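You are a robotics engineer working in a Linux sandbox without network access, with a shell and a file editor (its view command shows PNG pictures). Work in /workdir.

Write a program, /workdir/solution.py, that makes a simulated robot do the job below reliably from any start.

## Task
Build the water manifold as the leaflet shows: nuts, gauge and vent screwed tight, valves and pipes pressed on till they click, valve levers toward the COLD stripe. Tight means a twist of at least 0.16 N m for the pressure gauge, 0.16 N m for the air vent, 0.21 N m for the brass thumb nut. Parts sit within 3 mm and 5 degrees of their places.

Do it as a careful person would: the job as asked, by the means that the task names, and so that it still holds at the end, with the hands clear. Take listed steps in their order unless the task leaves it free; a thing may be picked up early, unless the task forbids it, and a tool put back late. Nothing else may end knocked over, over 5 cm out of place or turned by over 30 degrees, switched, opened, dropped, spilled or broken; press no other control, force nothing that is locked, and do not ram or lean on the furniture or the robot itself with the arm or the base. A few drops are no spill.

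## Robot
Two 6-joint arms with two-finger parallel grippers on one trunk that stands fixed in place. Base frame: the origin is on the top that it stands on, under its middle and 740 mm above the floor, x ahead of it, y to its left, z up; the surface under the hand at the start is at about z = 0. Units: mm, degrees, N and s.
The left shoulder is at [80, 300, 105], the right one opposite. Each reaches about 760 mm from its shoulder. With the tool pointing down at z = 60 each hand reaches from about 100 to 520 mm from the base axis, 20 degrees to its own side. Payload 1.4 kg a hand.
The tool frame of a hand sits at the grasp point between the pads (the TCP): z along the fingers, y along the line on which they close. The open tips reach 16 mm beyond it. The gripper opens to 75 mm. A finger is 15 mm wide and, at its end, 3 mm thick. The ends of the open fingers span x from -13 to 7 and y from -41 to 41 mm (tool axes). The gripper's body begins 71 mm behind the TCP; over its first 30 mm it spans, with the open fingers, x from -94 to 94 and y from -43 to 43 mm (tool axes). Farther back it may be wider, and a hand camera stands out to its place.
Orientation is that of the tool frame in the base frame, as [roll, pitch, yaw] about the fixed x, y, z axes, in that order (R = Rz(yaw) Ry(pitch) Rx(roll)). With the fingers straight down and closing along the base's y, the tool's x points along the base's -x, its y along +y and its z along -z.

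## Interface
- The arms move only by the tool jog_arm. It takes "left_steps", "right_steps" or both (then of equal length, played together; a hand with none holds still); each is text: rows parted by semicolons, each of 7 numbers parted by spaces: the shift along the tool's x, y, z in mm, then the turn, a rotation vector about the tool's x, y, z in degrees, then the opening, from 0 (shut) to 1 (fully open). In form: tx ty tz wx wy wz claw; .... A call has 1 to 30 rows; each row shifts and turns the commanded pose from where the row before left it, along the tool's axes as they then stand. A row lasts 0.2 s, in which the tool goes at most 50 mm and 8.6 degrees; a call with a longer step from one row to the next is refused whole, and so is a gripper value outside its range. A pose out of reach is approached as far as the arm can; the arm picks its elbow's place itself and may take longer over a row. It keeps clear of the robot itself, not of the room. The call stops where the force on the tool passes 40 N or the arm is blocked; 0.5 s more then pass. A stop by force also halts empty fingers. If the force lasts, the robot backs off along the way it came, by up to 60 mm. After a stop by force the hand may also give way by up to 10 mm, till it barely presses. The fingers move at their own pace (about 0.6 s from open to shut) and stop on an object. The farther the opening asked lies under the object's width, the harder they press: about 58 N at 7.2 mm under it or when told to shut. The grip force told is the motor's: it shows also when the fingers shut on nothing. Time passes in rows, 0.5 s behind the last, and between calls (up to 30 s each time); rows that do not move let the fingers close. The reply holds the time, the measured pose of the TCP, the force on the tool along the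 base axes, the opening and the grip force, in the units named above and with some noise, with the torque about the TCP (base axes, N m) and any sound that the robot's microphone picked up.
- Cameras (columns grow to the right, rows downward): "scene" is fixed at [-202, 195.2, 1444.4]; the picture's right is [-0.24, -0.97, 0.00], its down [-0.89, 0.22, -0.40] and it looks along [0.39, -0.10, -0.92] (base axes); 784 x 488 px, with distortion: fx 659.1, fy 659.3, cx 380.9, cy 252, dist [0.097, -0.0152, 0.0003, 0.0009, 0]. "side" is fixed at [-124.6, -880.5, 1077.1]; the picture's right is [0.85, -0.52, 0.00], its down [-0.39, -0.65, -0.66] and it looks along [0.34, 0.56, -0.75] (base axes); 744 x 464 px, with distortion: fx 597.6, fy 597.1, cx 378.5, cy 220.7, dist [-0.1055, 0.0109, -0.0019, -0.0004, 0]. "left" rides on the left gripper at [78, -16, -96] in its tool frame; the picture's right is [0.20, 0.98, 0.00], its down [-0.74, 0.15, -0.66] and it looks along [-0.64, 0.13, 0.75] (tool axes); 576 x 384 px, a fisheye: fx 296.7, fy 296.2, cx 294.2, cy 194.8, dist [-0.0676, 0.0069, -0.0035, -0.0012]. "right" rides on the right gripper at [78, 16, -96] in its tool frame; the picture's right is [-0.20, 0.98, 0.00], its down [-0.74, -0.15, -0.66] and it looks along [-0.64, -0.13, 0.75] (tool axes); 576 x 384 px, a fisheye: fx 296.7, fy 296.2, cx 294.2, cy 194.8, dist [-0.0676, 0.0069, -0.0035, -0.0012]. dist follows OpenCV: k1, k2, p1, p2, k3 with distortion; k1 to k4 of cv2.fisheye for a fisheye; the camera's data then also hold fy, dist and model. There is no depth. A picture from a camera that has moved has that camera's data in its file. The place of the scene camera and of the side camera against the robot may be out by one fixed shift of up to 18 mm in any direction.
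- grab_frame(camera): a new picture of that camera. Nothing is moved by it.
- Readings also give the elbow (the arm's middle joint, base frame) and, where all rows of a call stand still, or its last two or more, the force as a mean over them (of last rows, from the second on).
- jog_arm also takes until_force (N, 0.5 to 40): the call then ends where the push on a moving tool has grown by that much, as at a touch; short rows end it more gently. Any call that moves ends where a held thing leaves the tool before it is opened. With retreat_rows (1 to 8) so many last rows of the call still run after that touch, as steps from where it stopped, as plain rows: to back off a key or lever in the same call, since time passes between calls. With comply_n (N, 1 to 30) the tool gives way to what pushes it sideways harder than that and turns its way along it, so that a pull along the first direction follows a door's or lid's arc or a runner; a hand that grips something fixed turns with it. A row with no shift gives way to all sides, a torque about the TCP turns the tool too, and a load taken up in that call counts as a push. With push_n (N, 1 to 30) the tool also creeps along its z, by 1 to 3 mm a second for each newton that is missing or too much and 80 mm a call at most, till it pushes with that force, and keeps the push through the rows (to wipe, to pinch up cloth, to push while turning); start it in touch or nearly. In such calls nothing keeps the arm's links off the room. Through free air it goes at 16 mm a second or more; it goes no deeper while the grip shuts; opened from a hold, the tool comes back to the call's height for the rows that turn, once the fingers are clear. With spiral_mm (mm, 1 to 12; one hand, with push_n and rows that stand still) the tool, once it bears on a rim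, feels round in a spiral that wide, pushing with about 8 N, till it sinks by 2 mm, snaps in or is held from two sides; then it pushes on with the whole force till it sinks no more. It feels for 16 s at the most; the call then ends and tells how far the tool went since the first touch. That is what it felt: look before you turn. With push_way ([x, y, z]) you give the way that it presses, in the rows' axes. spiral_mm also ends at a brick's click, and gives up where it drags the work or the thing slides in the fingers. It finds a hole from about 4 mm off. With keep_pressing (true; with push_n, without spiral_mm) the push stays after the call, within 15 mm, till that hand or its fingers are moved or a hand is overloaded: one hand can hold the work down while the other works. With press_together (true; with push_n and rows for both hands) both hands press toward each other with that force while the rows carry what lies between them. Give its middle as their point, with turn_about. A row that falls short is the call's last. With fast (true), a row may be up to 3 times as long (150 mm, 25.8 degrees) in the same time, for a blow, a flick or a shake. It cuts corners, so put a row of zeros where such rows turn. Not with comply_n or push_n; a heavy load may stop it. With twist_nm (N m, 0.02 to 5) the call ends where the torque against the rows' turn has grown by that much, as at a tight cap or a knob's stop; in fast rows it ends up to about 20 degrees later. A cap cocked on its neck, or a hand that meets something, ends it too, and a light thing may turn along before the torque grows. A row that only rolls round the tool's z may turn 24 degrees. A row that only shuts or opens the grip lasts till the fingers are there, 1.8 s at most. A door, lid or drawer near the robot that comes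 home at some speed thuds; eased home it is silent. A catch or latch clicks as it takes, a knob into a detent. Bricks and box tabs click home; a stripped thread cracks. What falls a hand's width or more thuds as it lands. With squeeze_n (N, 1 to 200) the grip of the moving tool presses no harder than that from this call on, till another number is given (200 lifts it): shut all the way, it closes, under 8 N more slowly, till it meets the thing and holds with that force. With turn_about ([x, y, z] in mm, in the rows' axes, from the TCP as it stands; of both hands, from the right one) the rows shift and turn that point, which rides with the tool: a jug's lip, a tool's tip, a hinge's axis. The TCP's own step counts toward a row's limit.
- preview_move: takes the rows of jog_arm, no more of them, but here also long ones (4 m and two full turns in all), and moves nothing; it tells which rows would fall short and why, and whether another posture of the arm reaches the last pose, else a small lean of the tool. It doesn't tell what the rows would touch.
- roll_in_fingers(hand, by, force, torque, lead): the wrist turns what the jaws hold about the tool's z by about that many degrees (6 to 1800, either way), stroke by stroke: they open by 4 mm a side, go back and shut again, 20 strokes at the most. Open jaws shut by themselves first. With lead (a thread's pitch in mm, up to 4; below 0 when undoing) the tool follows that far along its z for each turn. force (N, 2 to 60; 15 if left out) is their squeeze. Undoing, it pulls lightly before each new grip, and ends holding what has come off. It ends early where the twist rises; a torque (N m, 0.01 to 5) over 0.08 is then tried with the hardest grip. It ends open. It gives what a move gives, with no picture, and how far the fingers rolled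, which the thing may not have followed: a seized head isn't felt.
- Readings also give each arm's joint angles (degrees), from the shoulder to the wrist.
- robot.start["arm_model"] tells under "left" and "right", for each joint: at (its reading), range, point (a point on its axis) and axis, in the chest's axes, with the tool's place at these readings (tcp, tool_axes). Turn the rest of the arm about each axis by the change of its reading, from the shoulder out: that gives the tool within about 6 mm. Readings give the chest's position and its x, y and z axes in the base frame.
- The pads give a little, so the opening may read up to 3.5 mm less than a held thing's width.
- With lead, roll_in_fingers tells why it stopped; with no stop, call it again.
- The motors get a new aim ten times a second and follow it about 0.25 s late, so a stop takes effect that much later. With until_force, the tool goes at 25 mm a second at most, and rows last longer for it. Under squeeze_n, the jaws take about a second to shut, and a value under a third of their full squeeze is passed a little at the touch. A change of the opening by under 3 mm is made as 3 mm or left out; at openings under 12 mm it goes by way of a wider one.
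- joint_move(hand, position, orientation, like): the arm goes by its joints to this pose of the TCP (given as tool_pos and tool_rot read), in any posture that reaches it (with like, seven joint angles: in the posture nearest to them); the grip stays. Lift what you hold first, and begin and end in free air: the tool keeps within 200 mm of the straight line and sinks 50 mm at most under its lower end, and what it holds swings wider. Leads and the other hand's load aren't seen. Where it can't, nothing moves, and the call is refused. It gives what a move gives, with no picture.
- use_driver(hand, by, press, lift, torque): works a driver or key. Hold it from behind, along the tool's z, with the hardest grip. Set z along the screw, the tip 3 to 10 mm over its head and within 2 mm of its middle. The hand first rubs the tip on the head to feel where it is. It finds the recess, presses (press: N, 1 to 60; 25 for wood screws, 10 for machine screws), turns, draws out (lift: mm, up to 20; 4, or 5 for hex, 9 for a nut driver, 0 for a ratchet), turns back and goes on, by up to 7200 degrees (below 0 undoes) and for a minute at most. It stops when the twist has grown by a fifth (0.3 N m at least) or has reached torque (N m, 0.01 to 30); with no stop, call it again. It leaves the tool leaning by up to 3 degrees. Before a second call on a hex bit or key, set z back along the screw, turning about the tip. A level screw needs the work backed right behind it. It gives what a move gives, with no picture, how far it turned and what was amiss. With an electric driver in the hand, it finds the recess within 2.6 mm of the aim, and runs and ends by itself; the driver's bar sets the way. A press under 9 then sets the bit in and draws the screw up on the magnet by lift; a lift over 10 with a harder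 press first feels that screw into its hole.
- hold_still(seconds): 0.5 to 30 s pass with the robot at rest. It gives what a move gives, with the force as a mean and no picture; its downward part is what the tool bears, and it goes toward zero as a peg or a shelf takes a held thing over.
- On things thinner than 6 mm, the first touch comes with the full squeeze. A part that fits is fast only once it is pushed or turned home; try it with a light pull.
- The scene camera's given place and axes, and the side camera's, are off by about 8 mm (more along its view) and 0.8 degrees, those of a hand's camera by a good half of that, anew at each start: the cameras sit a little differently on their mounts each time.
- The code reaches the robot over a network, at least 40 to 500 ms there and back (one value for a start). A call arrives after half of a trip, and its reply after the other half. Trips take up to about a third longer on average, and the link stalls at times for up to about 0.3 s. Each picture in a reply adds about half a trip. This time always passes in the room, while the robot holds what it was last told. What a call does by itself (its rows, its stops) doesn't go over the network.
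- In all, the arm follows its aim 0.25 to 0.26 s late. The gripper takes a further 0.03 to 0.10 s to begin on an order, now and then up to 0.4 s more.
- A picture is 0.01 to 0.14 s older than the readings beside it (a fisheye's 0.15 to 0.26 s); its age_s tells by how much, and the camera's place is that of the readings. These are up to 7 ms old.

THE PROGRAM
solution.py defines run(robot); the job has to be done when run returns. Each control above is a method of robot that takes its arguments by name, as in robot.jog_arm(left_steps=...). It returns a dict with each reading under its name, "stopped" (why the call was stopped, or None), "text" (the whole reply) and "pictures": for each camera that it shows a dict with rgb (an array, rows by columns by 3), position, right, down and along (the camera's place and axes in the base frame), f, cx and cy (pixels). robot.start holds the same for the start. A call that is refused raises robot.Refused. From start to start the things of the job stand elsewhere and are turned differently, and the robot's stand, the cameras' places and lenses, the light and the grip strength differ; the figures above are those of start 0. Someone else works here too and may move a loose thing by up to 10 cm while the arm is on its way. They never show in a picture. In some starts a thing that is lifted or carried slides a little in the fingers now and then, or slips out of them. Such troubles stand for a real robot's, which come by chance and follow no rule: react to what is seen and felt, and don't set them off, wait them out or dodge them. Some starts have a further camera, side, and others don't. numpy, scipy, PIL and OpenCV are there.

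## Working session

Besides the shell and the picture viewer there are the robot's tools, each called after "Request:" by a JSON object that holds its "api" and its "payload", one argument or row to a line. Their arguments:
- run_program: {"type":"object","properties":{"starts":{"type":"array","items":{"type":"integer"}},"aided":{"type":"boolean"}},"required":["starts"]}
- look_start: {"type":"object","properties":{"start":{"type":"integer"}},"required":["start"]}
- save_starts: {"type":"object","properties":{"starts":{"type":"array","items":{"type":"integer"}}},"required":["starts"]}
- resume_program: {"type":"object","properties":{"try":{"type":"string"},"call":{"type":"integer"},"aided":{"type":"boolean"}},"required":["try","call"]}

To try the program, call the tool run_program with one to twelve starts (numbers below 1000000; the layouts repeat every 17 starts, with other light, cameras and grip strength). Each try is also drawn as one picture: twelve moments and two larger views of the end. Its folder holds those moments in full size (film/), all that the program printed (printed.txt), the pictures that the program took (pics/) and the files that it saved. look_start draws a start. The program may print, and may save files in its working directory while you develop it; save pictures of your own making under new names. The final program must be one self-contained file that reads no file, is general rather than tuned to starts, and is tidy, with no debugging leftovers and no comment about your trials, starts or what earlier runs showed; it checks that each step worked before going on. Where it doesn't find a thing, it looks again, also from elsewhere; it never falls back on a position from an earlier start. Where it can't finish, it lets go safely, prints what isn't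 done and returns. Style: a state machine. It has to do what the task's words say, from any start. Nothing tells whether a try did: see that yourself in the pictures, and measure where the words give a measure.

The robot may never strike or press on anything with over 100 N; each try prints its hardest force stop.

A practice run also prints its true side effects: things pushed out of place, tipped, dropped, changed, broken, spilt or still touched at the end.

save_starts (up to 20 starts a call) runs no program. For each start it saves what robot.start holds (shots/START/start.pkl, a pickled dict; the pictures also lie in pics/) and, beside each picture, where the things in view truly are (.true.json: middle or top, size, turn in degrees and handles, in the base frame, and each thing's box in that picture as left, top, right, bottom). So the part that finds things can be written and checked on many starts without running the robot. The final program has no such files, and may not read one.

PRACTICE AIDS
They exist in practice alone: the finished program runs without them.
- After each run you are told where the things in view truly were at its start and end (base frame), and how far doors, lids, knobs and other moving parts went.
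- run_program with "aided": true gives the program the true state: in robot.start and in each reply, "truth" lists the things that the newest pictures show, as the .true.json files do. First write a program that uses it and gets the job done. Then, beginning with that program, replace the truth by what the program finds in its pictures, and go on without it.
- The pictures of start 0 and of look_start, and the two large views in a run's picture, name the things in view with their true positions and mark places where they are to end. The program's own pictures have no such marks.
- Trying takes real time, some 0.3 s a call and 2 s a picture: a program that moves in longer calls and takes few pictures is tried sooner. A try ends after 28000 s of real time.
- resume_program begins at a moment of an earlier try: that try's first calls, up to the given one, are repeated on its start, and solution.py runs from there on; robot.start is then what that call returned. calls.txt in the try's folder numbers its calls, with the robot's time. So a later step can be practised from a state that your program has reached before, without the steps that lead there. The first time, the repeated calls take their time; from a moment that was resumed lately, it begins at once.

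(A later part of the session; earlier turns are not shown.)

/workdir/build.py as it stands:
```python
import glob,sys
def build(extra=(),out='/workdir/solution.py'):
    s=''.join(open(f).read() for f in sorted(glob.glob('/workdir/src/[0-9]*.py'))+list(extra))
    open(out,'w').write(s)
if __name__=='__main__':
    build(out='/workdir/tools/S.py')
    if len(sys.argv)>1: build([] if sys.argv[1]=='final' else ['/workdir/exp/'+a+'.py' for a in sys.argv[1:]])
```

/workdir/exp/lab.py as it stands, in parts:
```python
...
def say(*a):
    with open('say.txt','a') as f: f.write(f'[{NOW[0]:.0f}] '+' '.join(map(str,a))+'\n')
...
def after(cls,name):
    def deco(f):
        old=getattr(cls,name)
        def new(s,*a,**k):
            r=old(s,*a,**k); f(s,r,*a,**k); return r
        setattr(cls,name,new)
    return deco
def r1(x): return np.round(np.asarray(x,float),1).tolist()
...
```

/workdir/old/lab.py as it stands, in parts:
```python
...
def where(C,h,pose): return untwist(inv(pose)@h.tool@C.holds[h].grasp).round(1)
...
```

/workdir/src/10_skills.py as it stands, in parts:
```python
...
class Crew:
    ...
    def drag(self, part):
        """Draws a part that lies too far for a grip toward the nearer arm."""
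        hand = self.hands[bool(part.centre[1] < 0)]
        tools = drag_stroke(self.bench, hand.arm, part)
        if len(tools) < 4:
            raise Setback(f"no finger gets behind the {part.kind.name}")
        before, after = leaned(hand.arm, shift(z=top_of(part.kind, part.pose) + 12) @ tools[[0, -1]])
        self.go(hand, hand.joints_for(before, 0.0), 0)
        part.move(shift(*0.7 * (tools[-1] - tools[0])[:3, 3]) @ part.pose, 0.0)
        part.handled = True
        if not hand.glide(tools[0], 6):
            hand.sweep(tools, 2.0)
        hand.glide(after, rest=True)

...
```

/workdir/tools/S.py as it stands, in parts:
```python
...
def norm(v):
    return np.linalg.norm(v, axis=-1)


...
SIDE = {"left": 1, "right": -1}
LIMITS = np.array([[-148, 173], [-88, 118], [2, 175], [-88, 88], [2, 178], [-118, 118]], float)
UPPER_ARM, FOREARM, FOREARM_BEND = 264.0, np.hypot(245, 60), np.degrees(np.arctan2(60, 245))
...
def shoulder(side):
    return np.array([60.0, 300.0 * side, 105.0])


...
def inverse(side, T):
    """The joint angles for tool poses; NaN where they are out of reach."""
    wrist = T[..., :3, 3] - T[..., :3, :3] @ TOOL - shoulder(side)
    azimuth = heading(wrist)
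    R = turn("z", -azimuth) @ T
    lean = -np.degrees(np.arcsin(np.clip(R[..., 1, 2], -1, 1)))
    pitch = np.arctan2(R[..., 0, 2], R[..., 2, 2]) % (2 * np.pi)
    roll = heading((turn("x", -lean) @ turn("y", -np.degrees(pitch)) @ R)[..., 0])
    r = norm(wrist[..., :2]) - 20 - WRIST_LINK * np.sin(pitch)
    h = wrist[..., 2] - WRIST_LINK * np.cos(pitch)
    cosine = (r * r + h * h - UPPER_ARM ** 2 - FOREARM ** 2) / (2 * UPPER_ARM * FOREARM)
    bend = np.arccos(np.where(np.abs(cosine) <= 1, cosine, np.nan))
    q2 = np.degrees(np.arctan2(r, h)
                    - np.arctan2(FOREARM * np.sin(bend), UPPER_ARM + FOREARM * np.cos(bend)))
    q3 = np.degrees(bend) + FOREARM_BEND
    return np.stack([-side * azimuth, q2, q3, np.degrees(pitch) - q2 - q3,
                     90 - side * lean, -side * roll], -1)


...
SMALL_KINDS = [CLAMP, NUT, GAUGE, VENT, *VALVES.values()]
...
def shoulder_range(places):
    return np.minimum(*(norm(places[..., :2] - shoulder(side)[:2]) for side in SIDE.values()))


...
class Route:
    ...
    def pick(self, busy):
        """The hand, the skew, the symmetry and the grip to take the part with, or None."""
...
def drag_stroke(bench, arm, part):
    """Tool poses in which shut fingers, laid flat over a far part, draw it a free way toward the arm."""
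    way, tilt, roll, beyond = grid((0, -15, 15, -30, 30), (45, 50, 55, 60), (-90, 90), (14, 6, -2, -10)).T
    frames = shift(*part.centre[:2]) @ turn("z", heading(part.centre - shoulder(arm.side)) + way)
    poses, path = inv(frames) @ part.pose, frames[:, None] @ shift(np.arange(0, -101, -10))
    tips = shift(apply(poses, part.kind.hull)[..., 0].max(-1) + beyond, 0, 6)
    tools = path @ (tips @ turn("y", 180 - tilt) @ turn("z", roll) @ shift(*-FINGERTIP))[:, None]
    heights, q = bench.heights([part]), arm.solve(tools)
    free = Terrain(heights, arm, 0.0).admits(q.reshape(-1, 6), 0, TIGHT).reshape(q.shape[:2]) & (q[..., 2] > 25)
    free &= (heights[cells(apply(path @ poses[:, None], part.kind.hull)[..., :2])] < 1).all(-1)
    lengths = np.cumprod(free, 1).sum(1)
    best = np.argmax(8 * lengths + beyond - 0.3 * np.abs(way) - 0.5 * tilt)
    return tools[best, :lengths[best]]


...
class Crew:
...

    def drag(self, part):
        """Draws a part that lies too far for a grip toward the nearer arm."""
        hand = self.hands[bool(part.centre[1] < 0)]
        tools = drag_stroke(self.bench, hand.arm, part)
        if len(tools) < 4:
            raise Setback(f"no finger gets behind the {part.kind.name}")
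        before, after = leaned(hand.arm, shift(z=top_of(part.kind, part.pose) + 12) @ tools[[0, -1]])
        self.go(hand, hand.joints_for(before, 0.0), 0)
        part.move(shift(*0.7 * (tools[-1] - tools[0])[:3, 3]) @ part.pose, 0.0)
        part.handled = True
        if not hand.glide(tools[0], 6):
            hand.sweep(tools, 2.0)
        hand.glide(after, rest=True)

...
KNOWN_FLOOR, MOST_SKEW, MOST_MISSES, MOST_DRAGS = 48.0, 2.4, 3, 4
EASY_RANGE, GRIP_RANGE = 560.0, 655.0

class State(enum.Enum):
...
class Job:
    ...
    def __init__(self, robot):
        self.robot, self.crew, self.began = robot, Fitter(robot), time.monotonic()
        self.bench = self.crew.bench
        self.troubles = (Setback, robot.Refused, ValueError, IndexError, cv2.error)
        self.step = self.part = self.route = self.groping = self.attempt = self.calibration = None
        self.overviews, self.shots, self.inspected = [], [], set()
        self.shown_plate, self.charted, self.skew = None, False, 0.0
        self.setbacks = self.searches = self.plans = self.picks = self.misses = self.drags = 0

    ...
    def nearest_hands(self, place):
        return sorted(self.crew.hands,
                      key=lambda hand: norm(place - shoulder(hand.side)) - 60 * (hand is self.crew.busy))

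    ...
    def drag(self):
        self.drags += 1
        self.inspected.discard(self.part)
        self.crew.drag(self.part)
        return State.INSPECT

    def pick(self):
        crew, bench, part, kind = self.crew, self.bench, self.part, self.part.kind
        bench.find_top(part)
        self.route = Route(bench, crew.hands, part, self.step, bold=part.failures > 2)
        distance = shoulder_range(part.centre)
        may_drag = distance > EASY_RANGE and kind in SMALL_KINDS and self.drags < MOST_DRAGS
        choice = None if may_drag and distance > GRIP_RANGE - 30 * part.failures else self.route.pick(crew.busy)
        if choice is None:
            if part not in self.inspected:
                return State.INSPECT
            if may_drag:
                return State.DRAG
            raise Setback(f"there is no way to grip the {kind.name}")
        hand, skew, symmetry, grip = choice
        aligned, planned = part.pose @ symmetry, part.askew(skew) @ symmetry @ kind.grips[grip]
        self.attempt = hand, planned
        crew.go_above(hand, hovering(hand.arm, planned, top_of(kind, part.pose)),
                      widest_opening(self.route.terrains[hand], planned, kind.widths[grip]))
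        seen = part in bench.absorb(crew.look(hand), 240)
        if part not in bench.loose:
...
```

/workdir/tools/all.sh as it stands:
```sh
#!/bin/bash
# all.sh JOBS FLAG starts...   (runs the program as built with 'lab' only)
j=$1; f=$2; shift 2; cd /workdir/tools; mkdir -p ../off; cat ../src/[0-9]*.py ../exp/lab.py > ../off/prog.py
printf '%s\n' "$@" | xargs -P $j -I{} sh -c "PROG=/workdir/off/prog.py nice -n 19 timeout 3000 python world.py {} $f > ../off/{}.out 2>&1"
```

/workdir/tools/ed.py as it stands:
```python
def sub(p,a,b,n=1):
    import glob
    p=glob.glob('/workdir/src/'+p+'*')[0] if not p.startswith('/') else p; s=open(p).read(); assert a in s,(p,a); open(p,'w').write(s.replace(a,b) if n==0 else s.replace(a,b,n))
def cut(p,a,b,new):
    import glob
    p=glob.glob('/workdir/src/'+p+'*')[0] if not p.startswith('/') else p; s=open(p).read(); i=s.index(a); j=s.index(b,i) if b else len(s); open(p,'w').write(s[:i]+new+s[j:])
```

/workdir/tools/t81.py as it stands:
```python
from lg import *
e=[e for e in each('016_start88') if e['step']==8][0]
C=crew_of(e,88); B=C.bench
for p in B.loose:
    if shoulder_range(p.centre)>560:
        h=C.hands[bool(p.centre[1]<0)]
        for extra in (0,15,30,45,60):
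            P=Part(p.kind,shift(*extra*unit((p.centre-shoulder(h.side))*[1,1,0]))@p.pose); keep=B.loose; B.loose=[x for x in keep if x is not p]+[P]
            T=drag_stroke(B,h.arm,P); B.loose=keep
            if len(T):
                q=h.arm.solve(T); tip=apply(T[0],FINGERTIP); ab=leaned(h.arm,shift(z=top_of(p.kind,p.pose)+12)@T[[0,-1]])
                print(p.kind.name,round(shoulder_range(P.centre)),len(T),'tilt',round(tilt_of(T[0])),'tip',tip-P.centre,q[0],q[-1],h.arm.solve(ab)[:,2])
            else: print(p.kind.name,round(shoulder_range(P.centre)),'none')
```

```bash
cd /workdir && grep -n -m1 -A32 'DRAG' off/3/say.txt | cut -c1-200; grep -n -A14 -m1 LinAlg off/3/say.txt | cut -c1-160
```

```text
358:[1377] DRAG 10:red valve 
359-[1386]    WORLD HIT fingers red valve 2.0 ['drag', 'glide', 'jog_arm']
360-[1388]    WORLD HIT fingers table -4.3 ['drag', 'sweep', 'jog_arm']
361-[1390]    stroke lag -0.4 off [-3.7, 2.8, -10.8] w 0.0 turned 0 M 0.0 {} 
362-[1393] INSPECT 10:red valve ([520.2, -738.1, 10.8], 0.0)
363-[1402] PICK 10:red valve ([559.8, -777.4, 10.8], 0.84)
364-[1402] DRAG 10:red valve 
365-[1411]    WORLD HIT fingers red valve 2.1 ['drag', 'glide', 'jog_arm']
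366-[1413]    WORLD HIT fingers table -3.1 ['drag', 'sweep', 'jog_arm']
367-[1416]    stroke lag -0.6 off [-3.6, 2.4, -9.4] w 0.0 turned 0 M 0.0 {} 
368-[1418] INSPECT 10:red valve ([519.3, -738.7, 10.8], 0.0)
369-[1425]    WORLD HIT aim unreachable -99.0 ['inspect', 'go_and_face', 'go']
370-[1428]   ## LinAlgError SVD did not converge Traceback (most recent call last):
371-  File "/workdir/off/3/solution.py", line 3018, in wrapped
372-    try: return old(s)
373-                ~~~^^^
374-  File "/workdir/off/3/solution.py", line 2772, in inspect
375-    hand = crew.go_and_face(self.nearest_hands(part.centre), part.centre, size + np.array([200, 250, 320, 400]),
376-                            15 + 12 * (part.failures % 2), 110 * part.failures if part.failures else None)
377-  File "/workdir/off/3/solution.py", line 2212, in go_and_face
378-    self.go(hand, posture, FULL_OPENING if load is None else None)
379-    ~~~~~~~^^^^^^^^^^^^^^^^^^^^^^^^^^^^^^^^^^^^^^^^^^^^^^^^^^^^^^^
380-  File "/workdir/off/3/solution.py", line 2179, in go
381-    hand.follow(path, lambda postures: terrain.admits(postures, width, ROOMY, load), 80 if load is None else 42)
382-    ~~~~~~~~~~~^^^^^^^^^^^^^^^^^^^^^^^^^^^^^^^^^^^^^^^^^^^^^^^^^^^^^^^^^^^^^^^^^^^^^^^^^^^^^^^^^^^^^^^^^^^^^^^^^
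383-  File "/workdir/off/3/solution.py", line 1158, in follow
384-    distance, angle = gap(forward(self.side, self.q), forward(self.side, goal))
385-                      ~~~^^^^^^^^^^^^^^^^^^^^^^^^^^^^^^^^^^^^^^^^^^^^^^^^^^^^^^
386-  File "/workdir/off/3/solution.py", line 82, in gap
387-    d = untwist(inv(A) @ B)
388-  File "/workdir/off/3/solution.py", line 64, in untwist
389-    return np.r_[T[:3, 3], Rotation.from_matrix(T[:3, :3]).as_rotvec(degrees=True)]
390-                           ~~~~~~~~~~~~~~~~~~~~^^^^^^^^^^^
370:[1428]   ## LinAlgError SVD did not converge Traceback (most recent call last):
371-  File "/workdir/off/3/solution.py", line 3018, in wrapped
372-    try: return old(s)
373-                ~~~^^^
374-  File "/workdir/off/3/solution.py", line 2772, in inspect
375-    hand = crew.go_and_face(self.nearest_hands(part.centre), part.centre, size + np.array([200, 250, 320, 400]),
376-                            15 + 12 * (part.failures % 2), 110 * part.failures if part.failures else None)
377-  File "/workdir/off/3/solution.py", line 2212, in go_and_face
378-    self.go(hand, posture, FULL_OPENING if load is None else None)
379-    ~~~~~~~^^^^^^^^^^^^^^^^^^^^^^^^^^^^^^^^^^^^^^^^^^^^^^^^^^^^^^^
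380-  File "/workdir/off/3/solution.py", line 2179, in go
381-    hand.follow(path, lambda postures: terrain.admits(postures, width, ROOMY, load), 80 if load is None else 42)
382-    ~~~~~~~~~~~^^^^^^^^^^^^^^^^^^^^^^^^^^^^^^^^^^^^^^^^^^^^^^^^^^^^^^^^^^^^^^^^^^^^^^^^^^^^^^^^^^^^^^^^^^^^^^^^^
383-  File "/workdir/off/3/solution.py", line 1158, in follow
384-    distance, angle = gap(forward(self.side, self.q), forward(self.side, goal))
```

```bash
cd /workdir/tools && cat > e3.py <<'EOF'
from ed import *
sub('02','[2, 175]','[17, 175]')
sub('02','np.where(np.abs(cosine) <= 1, cosine, np.nan)','np.where(np.abs(cosine) < 1.05, np.clip(cosine, -1, 1), np.nan)')
sub('02','NaN where they are out of reach','NaN where they are well out of reach')
EOF
python e3.py; cd ..; python build.py lab quiet drag; grep -n "LIMITS" tools/world.py | head; cd tools; python t81.py | head -5
```

```text
183:            if margin(qa)<-.3: s.once('aim','unreachable',margin(qa)); qa=np.clip(np.where(np.isnan(qa),H.qa,qa),*LIMITS.T)
red valve 689 9 tilt 45 tip [ 18.92 -17.81  -8.82] [-38.72  74.03  26.55  31.81  95.58 -89.4 ] [-38.03  46.96  78.75   6.71  96.06 -88.91] [32.95 74.78]
red valve 704 9 tilt 60 tip [ 19.15 -30.98  -8.82] [-36.    78.88  28.38  11.83 111.37 -81.13] [-32.69  54.73  76.73 -11.71 114.16 -79.24] [34.71 74.71]
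red valve 719 8 tilt 60 tip [ 24.75 -23.29  -8.82] [-38.83  74.49  37.64   5.23  96.04 -90.45] [-38.26  54.13  78.45 -15.2   96.53 -90.16] [33.13 76.57]
red valve 734 9 tilt 60 tip [ 18.92 -17.81  -8.82] [-38.88  78.91  28.68   9.77  95.99 -90.47] [-38.23  53.52  79.67 -15.81  96.55 -90.15] [34.97 77.81]
red valve 749 8 tilt 60 tip [ 7.27 -6.84 -8.82] [-38.87  78.14  30.25   8.97  96.   -90.47] [-38.31  55.39  75.95 -13.96  96.48 -90.19] [22.87 74.02]
```

Request:
{"api": "run_program", "payload": {
  "starts": [105,122,139,109,116,103,111],
  "aided": true
}}

```text
start 105: the program ran to its end; ended at 412 s after 175 calls; force stops 0; side effects: none; picture: runs/017_start105/film.png
truly, at the start (base frame, mm): manifold backplate middle [320.0, -328.0, 34.0], turned 179.0 degrees; red banded manifold bar middle [196.0, -129.0, 27.0], turned 167.0 degrees; blue banded manifold bar middle [311.0, -22.0, 27.0], turned 6.0 degrees; clamp bar middle [402.0, 208.0, 16.0], turned -102.0 degrees; clamp bar middle [519.0, 133.0, 6.0], turned 157.0 degrees; brass thumb nut middle [218.0, 91.0, 7.0], turned -115.0 degrees; brass thumb nut middle [367.0, 225.0, 7.0], turned 18.0 degrees; pressure gauge middle [462.0, -632.0, 26.0], turned -174.0 degrees; air vent middle [371.0, -466.0, 15.0], turned -74.0 degrees; red shutoff valve middle [415.0, -813.0, 11.0], turned 123.0 degrees; red shutoff valve middle [215.0, -478.0, 11.0], turned -24.0 degrees; red shutoff valve middle [560.0, -777.0, 11.0], turned -41.0 degrees; blue shutoff valve middle [188.0, -772.0, 11.0], turned -172.0 degrees; blue shutoff valve middle [173.0, -648.0, 11.0], turned -114.0 degrees; blue shutoff valve middle [601.0, -537.0, 11.0], turned 84.0 degrees; red pipe tail middle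 [418.0, -543.0, 48.0], turned -91.0 degrees
truly, at the end (base frame, mm): manifold backplate middle [320.0, -328.0, 34.0], turned 179.0 degrees; red banded manifold bar middle [196.0, -130.0, 27.0], turned 167.0 degrees; blue banded manifold bar middle [311.0, -22.0, 27.0], turned 6.0 degrees; clamp bar middle [402.0, 208.0, 16.0], turned -102.0 degrees; clamp bar middle [519.0, 133.0, 6.0], turned 157.0 degrees; brass thumb nut middle [218.0, 91.0, 7.0], turned -115.0 degrees; brass thumb nut middle [367.0, 225.0, 7.0], turned 18.0 degrees; pressure gauge middle [462.0, -632.0, 26.0], turned -174.0 degrees; air vent middle [371.0, -466.0, 15.0], turned -74.0 degrees; red shutoff valve middle [350.0, -787.0, 11.0], turned 124.0 degrees; red shutoff valve middle [215.0, -478.0, 11.0], turned -24.0 degrees; red shutoff valve middle [506.0, -721.0, 11.0], turned -41.0 degrees; blue shutoff valve middle [188.0, -772.0, 11.0], turned -172.0 degrees; blue shutoff valve middle [173.0, -648.0, 11.0], turned -114.0 degrees; blue shutoff valve middle [557.0, -538.0, 11.0], turned 71.0 degrees; red pipe tail middle [418.0, -543.0, 48.0], turned -91.0 degrees

start 122: the program ran to its end; ended at 412 s after 165 calls; force stops 0; side effects: none; picture: runs/017_start122/film.png
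truly, at the start (base frame, mm): manifold backplate middle [320.0, -328.0, 34.0], turned 179.0 degrees; red banded manifold bar middle [196.0, -129.0, 27.0], turned 167.0 degrees; blue banded manifold bar middle [311.0, -22.0, 27.0], turned 6.0 degrees; clamp bar middle [402.0, 208.0, 16.0], turned -102.0 degrees; clamp bar middle [519.0, 133.0, 6.0], turned 157.0 degrees; brass thumb nut middle [218.0, 91.0, 7.0], turned -115.0 degrees; brass thumb nut middle [367.0, 225.0, 7.0], turned 18.0 degrees; pressure gauge middle [462.0, -632.0, 26.0], turned -174.0 degrees; air vent middle [371.0, -466.0, 15.0], turned -74.0 degrees; red shutoff valve middle [415.0, -813.0, 11.0], turned 123.0 degrees; red shutoff valve middle [215.0, -478.0, 11.0], turned -24.0 degrees; red shutoff valve middle [560.0, -777.0, 11.0], turned -41.0 degrees; blue shutoff valve middle [188.0, -772.0, 11.0], turned -172.0 degrees; blue shutoff valve middle [173.0, -648.0, 11.0], turned -114.0 degrees; blue shutoff valve middle [601.0, -537.0, 11.0], turned 84.0 degrees; red pipe tail middle [418.0, -543.0, 48.0], turned -91.0 degrees
truly, at the end (base frame, mm): manifold backplate middle [320.0, -328.0, 34.0], turned 179.0 degrees; red banded manifold bar middle [196.0, -129.0, 27.0], turned 167.0 degrees; blue banded manifold bar middle [311.0, -22.0, 27.0], turned 6.0 degrees; clamp bar middle [402.0, 208.0, 16.0], turned -102.0 degrees; clamp bar middle [519.0, 133.0, 6.0], turned 157.0 degrees; brass thumb nut middle [218.0, 91.0, 7.0], turned -115.0 degrees; brass thumb nut middle [367.0, 225.0, 7.0], turned 18.0 degrees; pressure gauge middle [461.0, -630.0, 26.0], turned -175.0 degrees; air vent middle [371.0, -466.0, 15.0], turned -74.0 degrees; red shutoff valve middle [349.0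, -783.0, 11.0], turned 114.0 degrees; red shutoff valve middle [215.0, -478.0, 11.0], turned -24.0 degrees; red shutoff valve middle [505.0, -720.0, 11.0], turned -41.0 degrees; blue shutoff valve middle [188.0, -772.0, 11.0], turned -172.0 degrees; blue shutoff valve middle [173.0, -648.0, 11.0], turned -114.0 degrees; blue shutoff valve middle [567.0, -540.0, 11.0], turned 68.0 degrees; red pipe tail middle [418.0, -541.0, 48.0], turned -92.0 degrees

start 139: the program ran to its end; ended at 443 s after 181 calls; force stops 0; side effects: none; picture: runs/017_start139/film.png
truly, at the start (base frame, mm): manifold backplate middle [320.0, -328.0, 34.0], turned 179.0 degrees; red banded manifold bar middle [196.0, -129.0, 27.0], turned 167.0 degrees; blue banded manifold bar middle [311.0, -22.0, 27.0], turned 6.0 degrees; clamp bar middle [402.0, 208.0, 16.0], turned -102.0 degrees; clamp bar middle [519.0, 133.0, 6.0], turned 157.0 degrees; brass thumb nut middle [218.0, 91.0, 7.0], turned -115.0 degrees; brass thumb nut middle [367.0, 225.0, 7.0], turned 18.0 degrees; pressure gauge middle [462.0, -632.0, 26.0], turned -174.0 degrees; air vent middle [371.0, -466.0, 15.0], turned -74.0 degrees; red shutoff valve middle [415.0, -813.0, 11.0], turned 123.0 degrees; red shutoff valve middle [215.0, -478.0, 11.0], turned -24.0 degrees; red shutoff valve middle [560.0, -777.0, 11.0], turned -41.0 degrees; blue shutoff valve middle [188.0, -772.0, 11.0], turned -172.0 degrees; blue shutoff valve middle [173.0, -648.0, 11.0], turned -114.0 degrees; blue shutoff valve middle [601.0, -537.0, 11.0], turned 84.0 degrees; red pipe tail middle [418.0, -543.0, 48.0], turned -91.0 degrees
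truly, at the end (base frame, mm): manifold backplate middle [320.0, -328.0, 34.0], turned 179.0 degrees; red banded manifold bar middle [196.0, -129.0, 27.0], turned 167.0 degrees; blue banded manifold bar middle [311.0, -22.0, 27.0], turned 6.0 degrees; clamp bar middle [402.0, 208.0, 16.0], turned -102.0 degrees; clamp bar middle [519.0, 133.0, 6.0], turned 157.0 degrees; brass thumb nut middle [218.0, 91.0, 7.0], turned -115.0 degrees; pressure gauge middle [461.0, -631.0, 26.0], turned -175.0 degrees; air vent middle [371.0, -466.0, 15.0], turned -74.0 degrees; red shutoff valve middle [355.0, -785.0, 11.0], turned 124.0 degrees; red shutoff valve middle [215.0, -478.0, 11.0], turned -24.0 degrees; red shutoff valve middle [507.0, -722.0, 11.0], turned -40.0 degrees; blue shutoff valve middle [188.0, -772.0, 11.0], turned -172.0 degrees; blue shutoff valve middle [173.0, -648.0, 11.0], turned -114.0 degrees; blue shutoff valve middle [571.0, -535.0, 11.0], turned 71.0 degrees; red pipe tail middle [418.0, -542.0, 48.0], turned -92.0 degrees; red pipe tail middle [416.0, -597.0, 48.0], turned -92.0 degrees

start 109: the program ran to its end; ended at 309 s after 120 calls; force stops 0; side effects: none; picture: runs/017_start109/film.png
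truly, at the start (base frame, mm): manifold backplate middle [335.0, -190.0, 34.0], turned -177.0 degrees; red banded manifold bar middle [261.0, 136.0, 27.0], turned 176.0 degrees; blue banded manifold bar middle [358.0, 209.0, 27.0], turned 1.0 degrees; clamp bar middle [399.0, 390.0, 6.0], turned 89.0 degrees; clamp bar middle [214.0, 274.0, 15.0], turned 67.0 degrees; brass thumb nut middle [429.0, 310.0, 7.0], turned 66.0 degrees; brass thumb nut middle [227.0, 50.0, 7.0], turned 173.0 degrees; pressure gauge middle [532.0, -364.0, 18.0], turned 24.0 degrees; air vent middle [473.0, -629.0, 15.0], turned -41.0 degrees; red shutoff valve middle [396.0, -676.0, 11.0], turned -172.0 degrees; red shutoff valve middle [656.0, -555.0, 11.0], turned 127.0 degrees; red shutoff valve middle [281.0, -579.0, 11.0], turned -176.0 degrees; blue shutoff valve middle [203.0, -34.0, 11.0], turned -142.0 degrees; blue shutoff valve middle [206.0, -432.0, 11.0], turned -19.0 degrees; blue shutoff valve middle [609.0, -365.0, 11.0], turned 48.0 degrees; red pipe tail middle [419.0, -355.0, 48.0], turned -87.0 degrees
truly, at the end (base frame, mm): manifold backplate middle [335.0, -190.0, 34.0], turned -177.0 degrees; red banded manifold bar middle [261.0, 138.0, 27.0], turned 177.0 degrees; blue banded manifold bar middle [358.0, 209.0, 27.0], turned 1.0 degrees; clamp bar middle [399.0, 390.0, 6.0], turned 89.0 degrees; clamp bar middle [214.0, 274.0, 15.0], turned 67.0 degrees; brass thumb nut middle [429.0, 310.0, 7.0], turned 66.0 degrees; brass thumb nut middle [227.0, 50.0, 7.0], turned 173.0 degrees; pressure gauge middle [532.0, -364.0, 18.0], turned 24.0 degrees; air vent middle [473.0, -629.0, 15.0], turned -41.0 degrees; red shutoff valve middle [396.0, -676.0, 11.0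], turned -172.0 degrees; red shutoff valve middle [571.0, -517.0, 11.0], turned 130.0 degrees; red shutoff valve middle [281.0, -579.0, 11.0], turned -176.0 degrees; blue shutoff valve middle [203.0, -34.0, 11.0], turned -142.0 degrees; blue shutoff valve middle [206.0, -432.0, 11.0], turned -19.0 degrees; blue shutoff valve middle [609.0, -365.0, 11.0], turned 48.0 degrees; red pipe tail middle [419.0, -355.0, 48.0], turned -87.0 degrees

start 116: the program ran to its end; ended at 323 s after 139 calls; force stops 0; side effects: none; picture: runs/017_start116/film.png
truly, at the start (base frame, mm): manifold backplate middle [298.0, -16.0, 34.0], turned 2.0 degrees; red banded manifold bar middle [327.0, 134.0, 27.0], turned 172.0 degrees; blue banded manifold bar middle [385.0, 212.0, 27.0], turned 0.0 degrees; clamp bar middle [272.0, 404.0, 6.0], turned 48.0 degrees; clamp bar middle [478.0, 384.0, 18.0], turned 109.0 degrees; brass thumb nut middle [678.0, 146.0, 7.0], turned 107.0 degrees; brass thumb nut middle [453.0, 377.0, 7.0], turned -4.0 degrees; pressure gauge middle [510.0, -458.0, 18.0], turned 108.0 degrees; air vent middle [470.0, -600.0, 15.0], turned -118.0 degrees; red shutoff valve middle [210.0, -314.0, 11.0], turned 25.0 degrees; red shutoff valve middle [229.0, -625.0, 11.0], turned -155.0 degrees; red shutoff valve middle [626.0, -496.0, 11.0], turned -150.0 degrees; blue shutoff valve middle [74.0, -486.0, 11.0], turned 99.0 degrees; blue shutoff valve middle [200.0, -203.0, 11.0], turned -37.0 degrees; blue shutoff valve middle [135.0, -361.0, 11.0], turned 175.0 degrees; red pipe tail middle [373.0, -242.0, 48.0], turned -81.0 degrees
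truly, at the end (base frame, mm): manifold backplate middle [298.0, -16.0, 34.0], turned 2.0 degrees; red banded manifold bar middle [327.0, 134.0, 27.0], turned 172.0 degrees; blue banded manifold bar middle [388.0, 210.0, 27.0], turned 0.0 degrees; clamp bar middle [272.0, 404.0, 6.0], turned 48.0 degrees; clamp bar middle [478.0, 384.0, 18.0], turned 109.0 degrees; brass thumb nut middle [612.0, 209.0, 7.0], turned 111.0 degrees; brass thumb nut middle [453.0, 377.0, 7.0], turned -4.0 degrees; pressure gauge middle [510.0, -458.0, 18.0], turned 108.0 degrees; air vent middle [470.0, -600.0, 15.0], turned -118.0 degrees; red shutoff valve middle [210.0, -314.0, 11.0], turned 25.0 degrees; red shutoff valve middle [229.0, -625.0, 11.0], turned -155.0 degrees; red shutoff valve middle [536.0, -511.0, 11.0], turned -152.0 degrees; blue shutoff valve middle [74.0, -486.0, 11.0], turned 99.0 degrees; blue shutoff valve middle [200.0, -203.0, 11.0], turned -37.0 degrees; blue shutoff valve middle [135.0, -361.0, 11.0], turned 175.0 degrees; red pipe tail middle [373.0, -242.0, 48.0], turned -81.0 degrees

start 103: the program ran to its end; ended at 163 s after 76 calls; force stops 0; side effects: none; picture: runs/017_start103/film.png
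truly, at the start (base frame, mm): manifold backplate middle [301.0, 95.0, 34.0], turned -89.0 degrees; red banded manifold bar middle [435.0, 344.0, 27.0], turned -1.0 degrees; blue banded manifold bar middle [462.0, 414.0, 27.0], turned 0.0 degrees; clamp bar middle [422.0, 560.0, 17.0], turned 136.0 degrees; clamp bar middle [481.0, 234.0, 6.0], turned 163.0 degrees; brass thumb nut middle [301.0, 599.0, 7.0], turned -146.0 degrees; brass thumb nut middle [653.0, 512.0, 7.0], turned 95.0 degrees; pressure gauge middle [191.0, -301.0, 18.0], turned 116.0 degrees; air vent middle [485.0, -205.0, 23.0], turned 152.0 degrees; red shutoff valve middle [205.0, -146.0, 11.0], turned -115.0 degrees; red shutoff valve middle [138.0, 111.0, 11.0], turned 69.0 degrees; red shutoff valve middle [578.0, -236.0, 11.0], turned -101.0 degrees; blue shutoff valve middle [471.0, 63.0, 11.0], turned -53.0 degrees; blue shutoff valve middle [478.0, -73.0, 11.0], turned -90.0 degrees; blue shutoff valve middle [504.0, -4.0, 11.0], turned 95.0 degrees; red pipe tail middle [439.0, -145.0, 48.0], turned -90.0 degrees
truly, at the end (base frame, mm): manifold backplate middle [301.0, 95.0, 34.0], turned -89.0 degrees; red banded manifold bar middle [435.0, 344.0, 27.0], turned -1.0 degrees; blue banded manifold bar middle [462.0, 414.0, 27.0], turned 0.0 degrees; clamp bar middle [422.0, 560.0, 17.0], turned 136.0 degrees; clamp bar middle [481.0, 234.0, 6.0], turned 163.0 degrees; brass thumb nut middle [301.0, 599.0, 7.0], turned -146.0 degrees; brass thumb nut middle [565.0, 476.0, 7.0], turned 94.0 degrees; pressure gauge middle [191.0, -301.0, 18.0], turned 116.0 degrees; air vent middle [485.0, -205.0, 23.0], turned 152.0 degrees; red shutoff valve middle [205.0, -146.0, 11.0], turned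 -115.0 degrees; red shutoff valve middle [138.0, 111.0, 11.0], turned 69.0 degrees; red shutoff valve middle [578.0, -236.0, 11.0], turned -101.0 degrees; blue shutoff valve middle [471.0, 63.0, 11.0], turned -53.0 degrees; blue shutoff valve middle [478.0, -73.0, 11.0], turned -90.0 degrees; blue shutoff valve middle [504.0, -4.0, 11.0], turned 95.0 degrees; red pipe tail middle [439.0, -145.0, 48.0], turned -90.0 degrees

start 111: the program ran to its end; ended at 168 s after 76 calls; force stops 0; side effects: none; picture: runs/017_start111/film.png
truly, at the start (base frame, mm): manifold backplate middle [272.0, 107.0, 34.0], turned 88.0 degrees; red banded manifold bar middle [165.0, 604.0, 27.0], turned 178.0 degrees; blue banded manifold bar middle [291.0, 347.0, 27.0], turned 8.0 degrees; clamp bar middle [296.0, 495.0, 22.0], turned -106.0 degrees; clamp bar middle [475.0, 528.0, 11.0], turned 90.0 degrees; brass thumb nut middle [439.0, 561.0, 7.0], turned 39.0 degrees; brass thumb nut middle [393.0, 416.0, 7.0], turned -86.0 degrees; pressure gauge middle [634.0, -102.0, 18.0], turned 161.0 degrees; air vent middle [105.0, -173.0, 15.0], turned -162.0 degrees; red shutoff valve middle [575.0, -217.0, 11.0], turned 64.0 degrees; red shutoff valve middle [166.0, -186.0, 11.0], turned -109.0 degrees; red shutoff valve middle [407.0, 156.0, 11.0], turned -160.0 degrees; blue shutoff valve middle [425.0, 1.0, 11.0], turned 176.0 degrees; blue shutoff valve middle [445.0, -75.0, 11.0], turned -70.0 degrees; blue shutoff valve middle [192.0, -285.0, 11.0], turned -105.0 degrees; red pipe tail middle [439.0, -145.0, 48.0], turned -90.0 degrees
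truly, at the end (base frame, mm): manifold backplate middle [272.0, 107.0, 34.0], turned 88.0 degrees; red banded manifold bar middle [165.0, 604.0, 27.0], turned 178.0 degrees; blue banded manifold bar middle [291.0, 347.0, 27.0], turned 8.0 degrees; clamp bar middle [296.0, 495.0, 22.0], turned -106.0 degrees; clamp bar middle [475.0, 528.0, 11.0], turned 90.0 degrees; brass thumb nut middle [439.0, 561.0, 7.0], turned 39.0 degrees; brass thumb nut middle [393.0, 416.0, 7.0], turned -86.0 degrees; pressure gauge middle [576.0, -163.0, 18.0], turned 161.0 degrees; air vent middle [105.0, -173.0, 15.0], turned -162.0 degrees; red shutoff valve middle [575.0, -217.0, 11.0], turned 64.0 degrees; red shutoff valve middle [166.0, -186.0, 11.0], turned -109.0 degrees; red shutoff valve middle [407.0, 156.0, 11.0], turned -160.0 degrees; blue shutoff valve middle [425.0, 1.0, 11.0], turned 176.0 degrees; blue shutoff valve middle [445.0, -75.0, 11.0], turned -70.0 degrees; blue shutoff valve middle [192.0, -285.0, 11.0], turned -105.0 degrees; red pipe tail middle [439.0, -145.0, 48.0], turned -90.0 degrees
```

```bash
cd /workdir; for n in 105 122 139 109 116 103 111; do echo "== $n"; grep -h 'DRAG\|dragged\|##\|took\|  !\|stroke lag\|PICK' runs/017_start$n/say.txt | cut -c1-130; done | head -120
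```

```text
== 105
[226] PICK 0:red bar ([194.7, -131.5, 27.2], 0.73)
[239]    #33 took q0.73 [193.6, -132.1, 27.3] width 25.9 F [-0.8, -0.9, -5.9]
[254] PICK 8:red valve ([565.7, -776.8, 11.2], 0.76)
[254] DRAG 8:red valve 
[267]    stroke lag -0.1 off [0.9, -5.1, 3.6] w 0.0 turned 0 M -0.02 {} 
[270]    dragged [535.1, -747.9, 11.2]
[281] PICK 8:red valve ([523.9, -739.9, 11.6], 0.59)
[281] DRAG 8:red valve 
[294]    stroke lag -0.1 off [0.1, -6.1, 2.0] w 0.0 turned 0 M -0.01 {} 
[296]    dragged [512.9, -722.0, 11.6]
[302] PICK 8:red valve ([513.3, -722.2, 11.4], 0.7)
[302] DRAG 8:red valve 
[302]   ## Setback no finger gets behind the red valve 
[302] Setback in state DRAG: no finger gets behind the red valve
[304] PICK 8:red valve ([513.2, -722.5, 11.7], 0.71)
[304] DRAG 8:red valve 
[304]   ## Setback no finger gets behind the red valve 
[304] Setback in state DRAG: no finger gets behind the red valve
[316] PICK 8:red valve ([511.6, -721.7, 12.6], 0.78)
[316] DRAG 8:red valve 
[316]   ## Setback no finger gets behind the red valve 
[316] Setback in state DRAG: no finger gets behind the red valve
[320] PICK 8:red valve ([421.0, -815.0, 12.1], 0.71)
[320] DRAG 8:red valve 
[330]    stroke lag 0.6 off [7.1, -3.8, 4.0] w 0.0 turned 0 M 0.07 {} 
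[332]    dragged [370.2, -791.3, 12.1]
[338] PICK 8:red valve ([357.7, -788.1, 12.3], 0.72)
[354]    #42 took q0.76 [356.5, -788.3, 11.9] width 55.6 F [-0.4, 1.3, -3.0]
[365] PICK 11:blue valve ([603.5, -536.1, 11.4], 0.72)
[365] DRAG 11:blue valve 
[375]    stroke lag 2.1 off [13.9, -0.0, 17.3] w 0.0 turned 0 M -0.06 {} 
[377]    dragged [568.8, -540.1, 11.4]
[383] PICK 11:blue valve ([563.1, -539.4, 11.4], 0.65)
[400]    #46 took q0.76 [560.1, -538.2, 12.1] width 37.1 F [-1.5, -0.1, -2.4]
== 122
[197] PICK 0:red bar ([192.3, -132.2, 27.6], 0.71)
[212]    #28 took q0.71 [193.3, -131.8, 28.6] width 25.8 F [0.4, 0.3, -5.6]
[228] PICK 8:red valve ([564.9, -775.9, 11.5], 0.77)
[228] DRAG 8:red valve 
[242]    stroke lag 0.4 off [1.1, -6.1, 4.4] w 0.0 turned 0 M 0.0 {} 
[244]    dragged [534.3, -747.1, 11.5]
[254] PICK 8:red valve ([522.0, -739.3, 11.6], 0.68)
[254] DRAG 8:red valve 
[268]    stroke lag -0.3 off [1.8, -6.5, 2.8] w 0.0 turned 0 M -0.01 {} 
[270]    dragged [511.0, -721.4, 11.6]
[283] PICK 8:red valve ([512.4, -726.4, 17.1], 0.72)
[283] DRAG 8:red valve 
[283]   ## Setback no finger gets behind the red valve 
[283] Setback in state DRAG: no finger gets behind the red valve
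[295] PICK 8:red valve ([509.2, -723.7, 15.8], 0.79)
[295] DRAG 8:red valve 
[295]   ## Setback no finger gets behind the red valve 
[295] Setback in state DRAG: no finger gets behind the red valve
[308] PICK 8:red valve ([509.1, -721.7, 15.8], 0.83)
[308] DRAG 8:red valve 
[308]   ## Setback no finger gets behind the red valve 
[308] Setback in state DRAG: no finger gets behind the red valve
[312] PICK 8:red valve ([420.8, -818.7, 12.3], 0.71)
[312] DRAG 8:red valve 
[322]    stroke lag 1.3 off [4.3, -7.4, 7.9] w 0.0 turned 0 M -0.01 {} 
[324]    dragged [363.8, -791.9, 12.3]
[330] PICK 8:red valve ([354.9, -783.8, 15.4], 0.78)
[349]    #37 took q0.78 [353.7, -783.9, 13.5] width 55.5 F [-0.3, -0.3, -2.4]
[362] PICK 11:blue valve ([603.3, -536.3, 12.3], 0.79)
[362] DRAG 11:blue valve 
[371]    stroke lag 2.3 off [13.5, -0.7, 18.3] w 0.0 turned 0 M 0.02 {} 
[373]    dragged [575.5, -539.5, 12.3]
[379] PICK 11:blue valve ([571.5, -536.7, 13.1], 0.77)
[400]    #41 took q0.77 [571.4, -537.7, 13.4] width 37.2 F [-2.5, 0.5, -2.9]
== 139
[219] PICK 0:red bar ([194.9, -131.7, 27.6], 0.66)
[232]    #33 took q0.66 [194.0, -131.8, 28.1] width 25.9 F [0.0, -0.6, -5.8]
[248] PICK 8:red valve ([565.3, -774.4, 11.1], 0.77)
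[248] DRAG 8:red valve 
[262]    stroke lag 0.2 off [2.1, -5.5, 3.1] w 0.0 turned 0 M 0.03 {} 
[264]    dragged [534.7, -745.6, 11.1]
[275] PICK 8:red valve ([521.0, -740.5, 11.6], 0.66)
[275] DRAG 8:red valve 
[288]    stroke lag 0.1 off [3.1, -6.3, 1.9] w 0.0 turned 0 M 0.01 {} 
[291]    dragged [510.0, -722.5, 11.6]
[303] PICK 8:red valve ([513.7, -725.7, 15.4], 0.74)
[303] DRAG 8:red valve 
[303]   ## Setback no finger gets behind the red valve 
[303] Setback in state DRAG: no finger gets behind the red valve
[315] PICK 8:red valve ([510.5, -723.1, 12.7], 0.79)
[315] DRAG 8:red valve 
[315]   ## Setback no finger gets behind the red valve 
[315] Setback in state DRAG: no finger gets behind the red valve
[327] PICK 8:red valve ([511.3, -722.4, 12.6], 0.79)
[327] DRAG 8:red valve 
[327]   ## Setback no finger gets behind the red valve 
[327] Setback in state DRAG: no finger gets behind the red valve
[349] PICK 8:red valve ([420.5, -814.9, 12.2], 0.76)
[349] DRAG 8:red valve 
[359]    stroke lag 1.3 off [6.8, -4.1, 5.8] w 0.0 turned 0 M 0.02 {} 
[361]    dragged [369.8, -791.3, 12.2]
[368] PICK 8:red valve ([359.3, -786.4, 12.7], 0.74)
[383]    #43 took q0.74 [357.7, -786.4, 12.1] width 55.5 F [-0.4, -0.4, -3.6]
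[395] PICK 11:blue valve ([603.0, -535.9, 11.8], 0.76)
[395] DRAG 11:blue valve 
[405]    stroke lag 2.3 off [14.1, 1.1, 16.4] w 0.0 turned 0 M -0.01 {} 
[407]    dragged [575.2, -539.1, 11.8]
[413] PICK 11:blue valve ([572.2, -535.7, 12.8], 0.77)
[431]    #47 took q0.77 [571.8, -536.3, 12.3] width 37.2 F [-1.4, 1.0, -2.8]
== 109
[226] PICK 0:red bar ([260.2, 137.2, 27.4], 0.69)
[244]    #32 took q0.69 [259.8, 136.3, 28.2] width 25.8 F [1.0, 1.5, -5.2]
[258] PICK 8:red valve ([656.6, -554.7, 11.5], 0.72)
[258] DRAG 8:red valve 
[274]    stroke lag -0.2 off [7.2, -3.4, 6.8] w 0.0 turned 0 M 0.01 {} 
[276]    dragged [592.2, -527.2, 11.5]
[282] PICK 8:red valve ([570.8, -518.2, 12.7], 0.78)
[299]    #36 took q0.78 [570.3, -517.4, 13.0] width 55.4 F [-1.6, 0.1, -2.6]
== 116
[207] PICK 1:blue bar ([385.4, 211.7, 27.2], 0.69)
[220]    #31 took q0.69 [385.0, 213.5, 27.3] width 25.7 F [-0.5, 0.5, -6.5]
[232] PICK 4:nut ([678.6, 147.4, 7.0], 0.7)
[232] DRAG 4:nut 
[241]    stroke lag -0.6 off [4.8, -5.2, 2.8] w 0.0 turned 0 M 0.0 {} 
```

```bash
cd /workdir/tools && cat > e4.py <<'EOF'
from ed import *
cut('10','    def drag(self, part):','        before, after','''    def drag(self, hand, part, tools):
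        """Draws a part along with shut fingers that run through these poses."""
''')
sub('09','''    return tools[best, :lengths[best]]''','''    return tools[best, :lengths[best]] if lengths[best] > 3 else None''')
sub('09','''draw it a free way toward the arm."""''','''draw it a free way toward the arm, or None."""''')
sub('12','''        self.crew.drag(self.part)
        return State.INSPECT
''','''        self.crew.drag(*self.stroke)
        return State.INSPECT

    def plan_drag(self, part):
        """The hand, the part and the tool poses for drawing a far part nearer, or None."""
        if part.kind not in SMALL_KINDS or shoulder_range(part.centre) < EASY_RANGE or self.drags >= MOST_DRAGS:
            return None
        hand = self.nearest_hands(part.centre)[0]
        tools = drag_stroke(self.bench, hand.arm, part)
        return None if tools is None else (hand, part, tools)
''')
sub('12','''        distance = shoulder_range(part.centre)
        may_drag = distance > EASY_RANGE and kind in SMALL_KINDS and self.drags < MOST_DRAGS
        choice = None if may_drag and distance > GRIP_RANGE - 30 * part.failures else self.route.pick(crew.busy)
''','''        self.stroke = self.plan_drag(part)
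        too_far = self.stroke and shoulder_range(part.centre) > GRIP_RANGE - 30 * part.failures
        choice = None if too_far else self.route.pick(crew.busy)
''')
sub('12','            if may_drag:\n','            if self.stroke:\n')
sub('12','560.0, 655.0','560.0, 635.0')
sub('12','self.route = self.groping = self.attempt','self.route = self.stroke = self.groping = self.attempt')
sub('12','hand = self.nearest_hands(part.centre)[0]','hand = min(self.crew.hands, key=lambda hand: norm(part.centre - shoulder(hand.side)))')
EOF
python e4.py; cd ..; cat >> exp/lab.py <<'EOF'
@after(Crew,'drag')
def _(s,r,hand,part,tools): say('   dragged',len(tools),r1(part.centre))
EOF
python build.py lab quiet; awk 'length>120{print FILENAME": "FNR}' src/*.py; for n in 116 103 111; do echo "== $n"; grep -h 'DRAG\|dragged\|##\|took\|  !\|stroke lag\|PICK' runs/017_start$n/say.txt | cut -c1-130; done | tail -32;  tools/all.sh 2 n 3 7; tail -n 1 off/{3,7}.out;  grep '##\|DRAG' off/{3,7}/say.txt
```

```text
== 116
[207] PICK 1:blue bar ([385.4, 211.7, 27.2], 0.69)
[220]    #31 took q0.69 [385.0, 213.5, 27.3] width 25.7 F [-0.5, 0.5, -6.5]
[232] PICK 4:nut ([678.6, 147.4, 7.0], 0.7)
[232] DRAG 4:nut 
[241]    stroke lag -0.6 off [4.8, -5.2, 2.8] w 0.0 turned 0 M 0.0 {} 
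[243]    dragged [628.1, 195.9, 7.0]
[249] PICK 4:nut ([611.1, 210.8, 6.9], 0.68)
[263]    #35 took q0.90 [611.9, 211.3, 7.1] width 25.4 F [-1.4, 0.7, -2.3]
[278] PICK 8:red valve ([624.0, -498.1, 12.4], 0.75)
[278] DRAG 8:red valve 
[287]    stroke lag 2.1 off [9.0, 2.8, 7.0] w 0.0 turned 0 M 0.02 {} 
[289]    dragged [555.2, -511.1, 12.4]
[295] PICK 8:red valve ([534.5, -511.6, 15.0], 0.72)
[302] PICK 8:red valve ([533.6, -511.2, 12.7], 0.72)
[313]    #40 took q0.65 [533.6, -512.7, 12.3] width 37.4 F [-0.6, -0.5, -3.3]
== 103
[130] PICK 4:nut ([653.9, 513.8, 7.2], 0.77)
[130] DRAG 4:nut 
[137]    stroke lag 0.1 off [4.7, -0.8, 2.2] w 0.0 turned 0 M -0.01 {} 
[139]    dragged [588.0, 490.1, 7.2]
[145] PICK 4:nut ([564.8, 478.7, 6.9], 0.75)
[154]    #23 took q0.75 [564.9, 478.0, 6.9] width 27.0 F [-5.8, -3.1, -1.2]
== 111
[126] PICK 7:gauge ([634.2, -102.2, 18.7], 0.82)
[126] DRAG 7:gauge 
[136]    stroke lag 2.3 off [8.8, 9.8, 16.8] w 0.0 turned 0 M -0.04 {} 
[138]    dragged [592.9, -149.8, 18.7]
[143] PICK 7:gauge ([578.2, -165.7, 18.6], 0.78)
[159]    #21 took q0.86 [578.8, -163.9, 18.8] width 39.0 F [-4.2, -0.7, -2.8]
==> off/3.out <==
RESULT 3 robot 2033s calls 707 real 154s bad []0 setbacks 3 hits 11 stops 15 torques [0.41, 0.41, 0.47, 0.45]

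==> off/7.out <==
RESULT 7 robot 1787s calls 637 real 132s bad []0 setbacks 0 hits 12 stops 12 torques [0.41, 0.41, 0.48, 0.45]
off/3/say.txt:[1380] DRAG 10:red valve 
off/3/say.txt:[1406] DRAG 10:red valve 
off/3/say.txt:[1433] DRAG 10:red valve 
off/3/say.txt:[1458] DRAG 10:red valve 
off/3/say.txt:[1482]   ## Setback there is no way to grip the red valve 
off/3/say.txt:[1492]   ## Setback there is no way to grip the red valve 
off/3/say.txt:[1503]   ## Setback there is no way to grip the red valve 
off/7/say.txt:[1196] DRAG 10:red valve 
off/7/say.txt:[1217] DRAG 10:red valve 
off/7/say.txt:[1234] DRAG 10:red valve 
off/7/say.txt:[1251] DRAG 10:red valve 
```

```bash
cd /workdir && sed -i 's/shift(\*0.7 \* (tools/shift(*0.85 * (tools/' src/10_skills.py && python build.py lab quiet && cp -r src old/src_018 && python -c "import ast;ast.parse(open('solution.py').read())"
```

```text
(no output)
```

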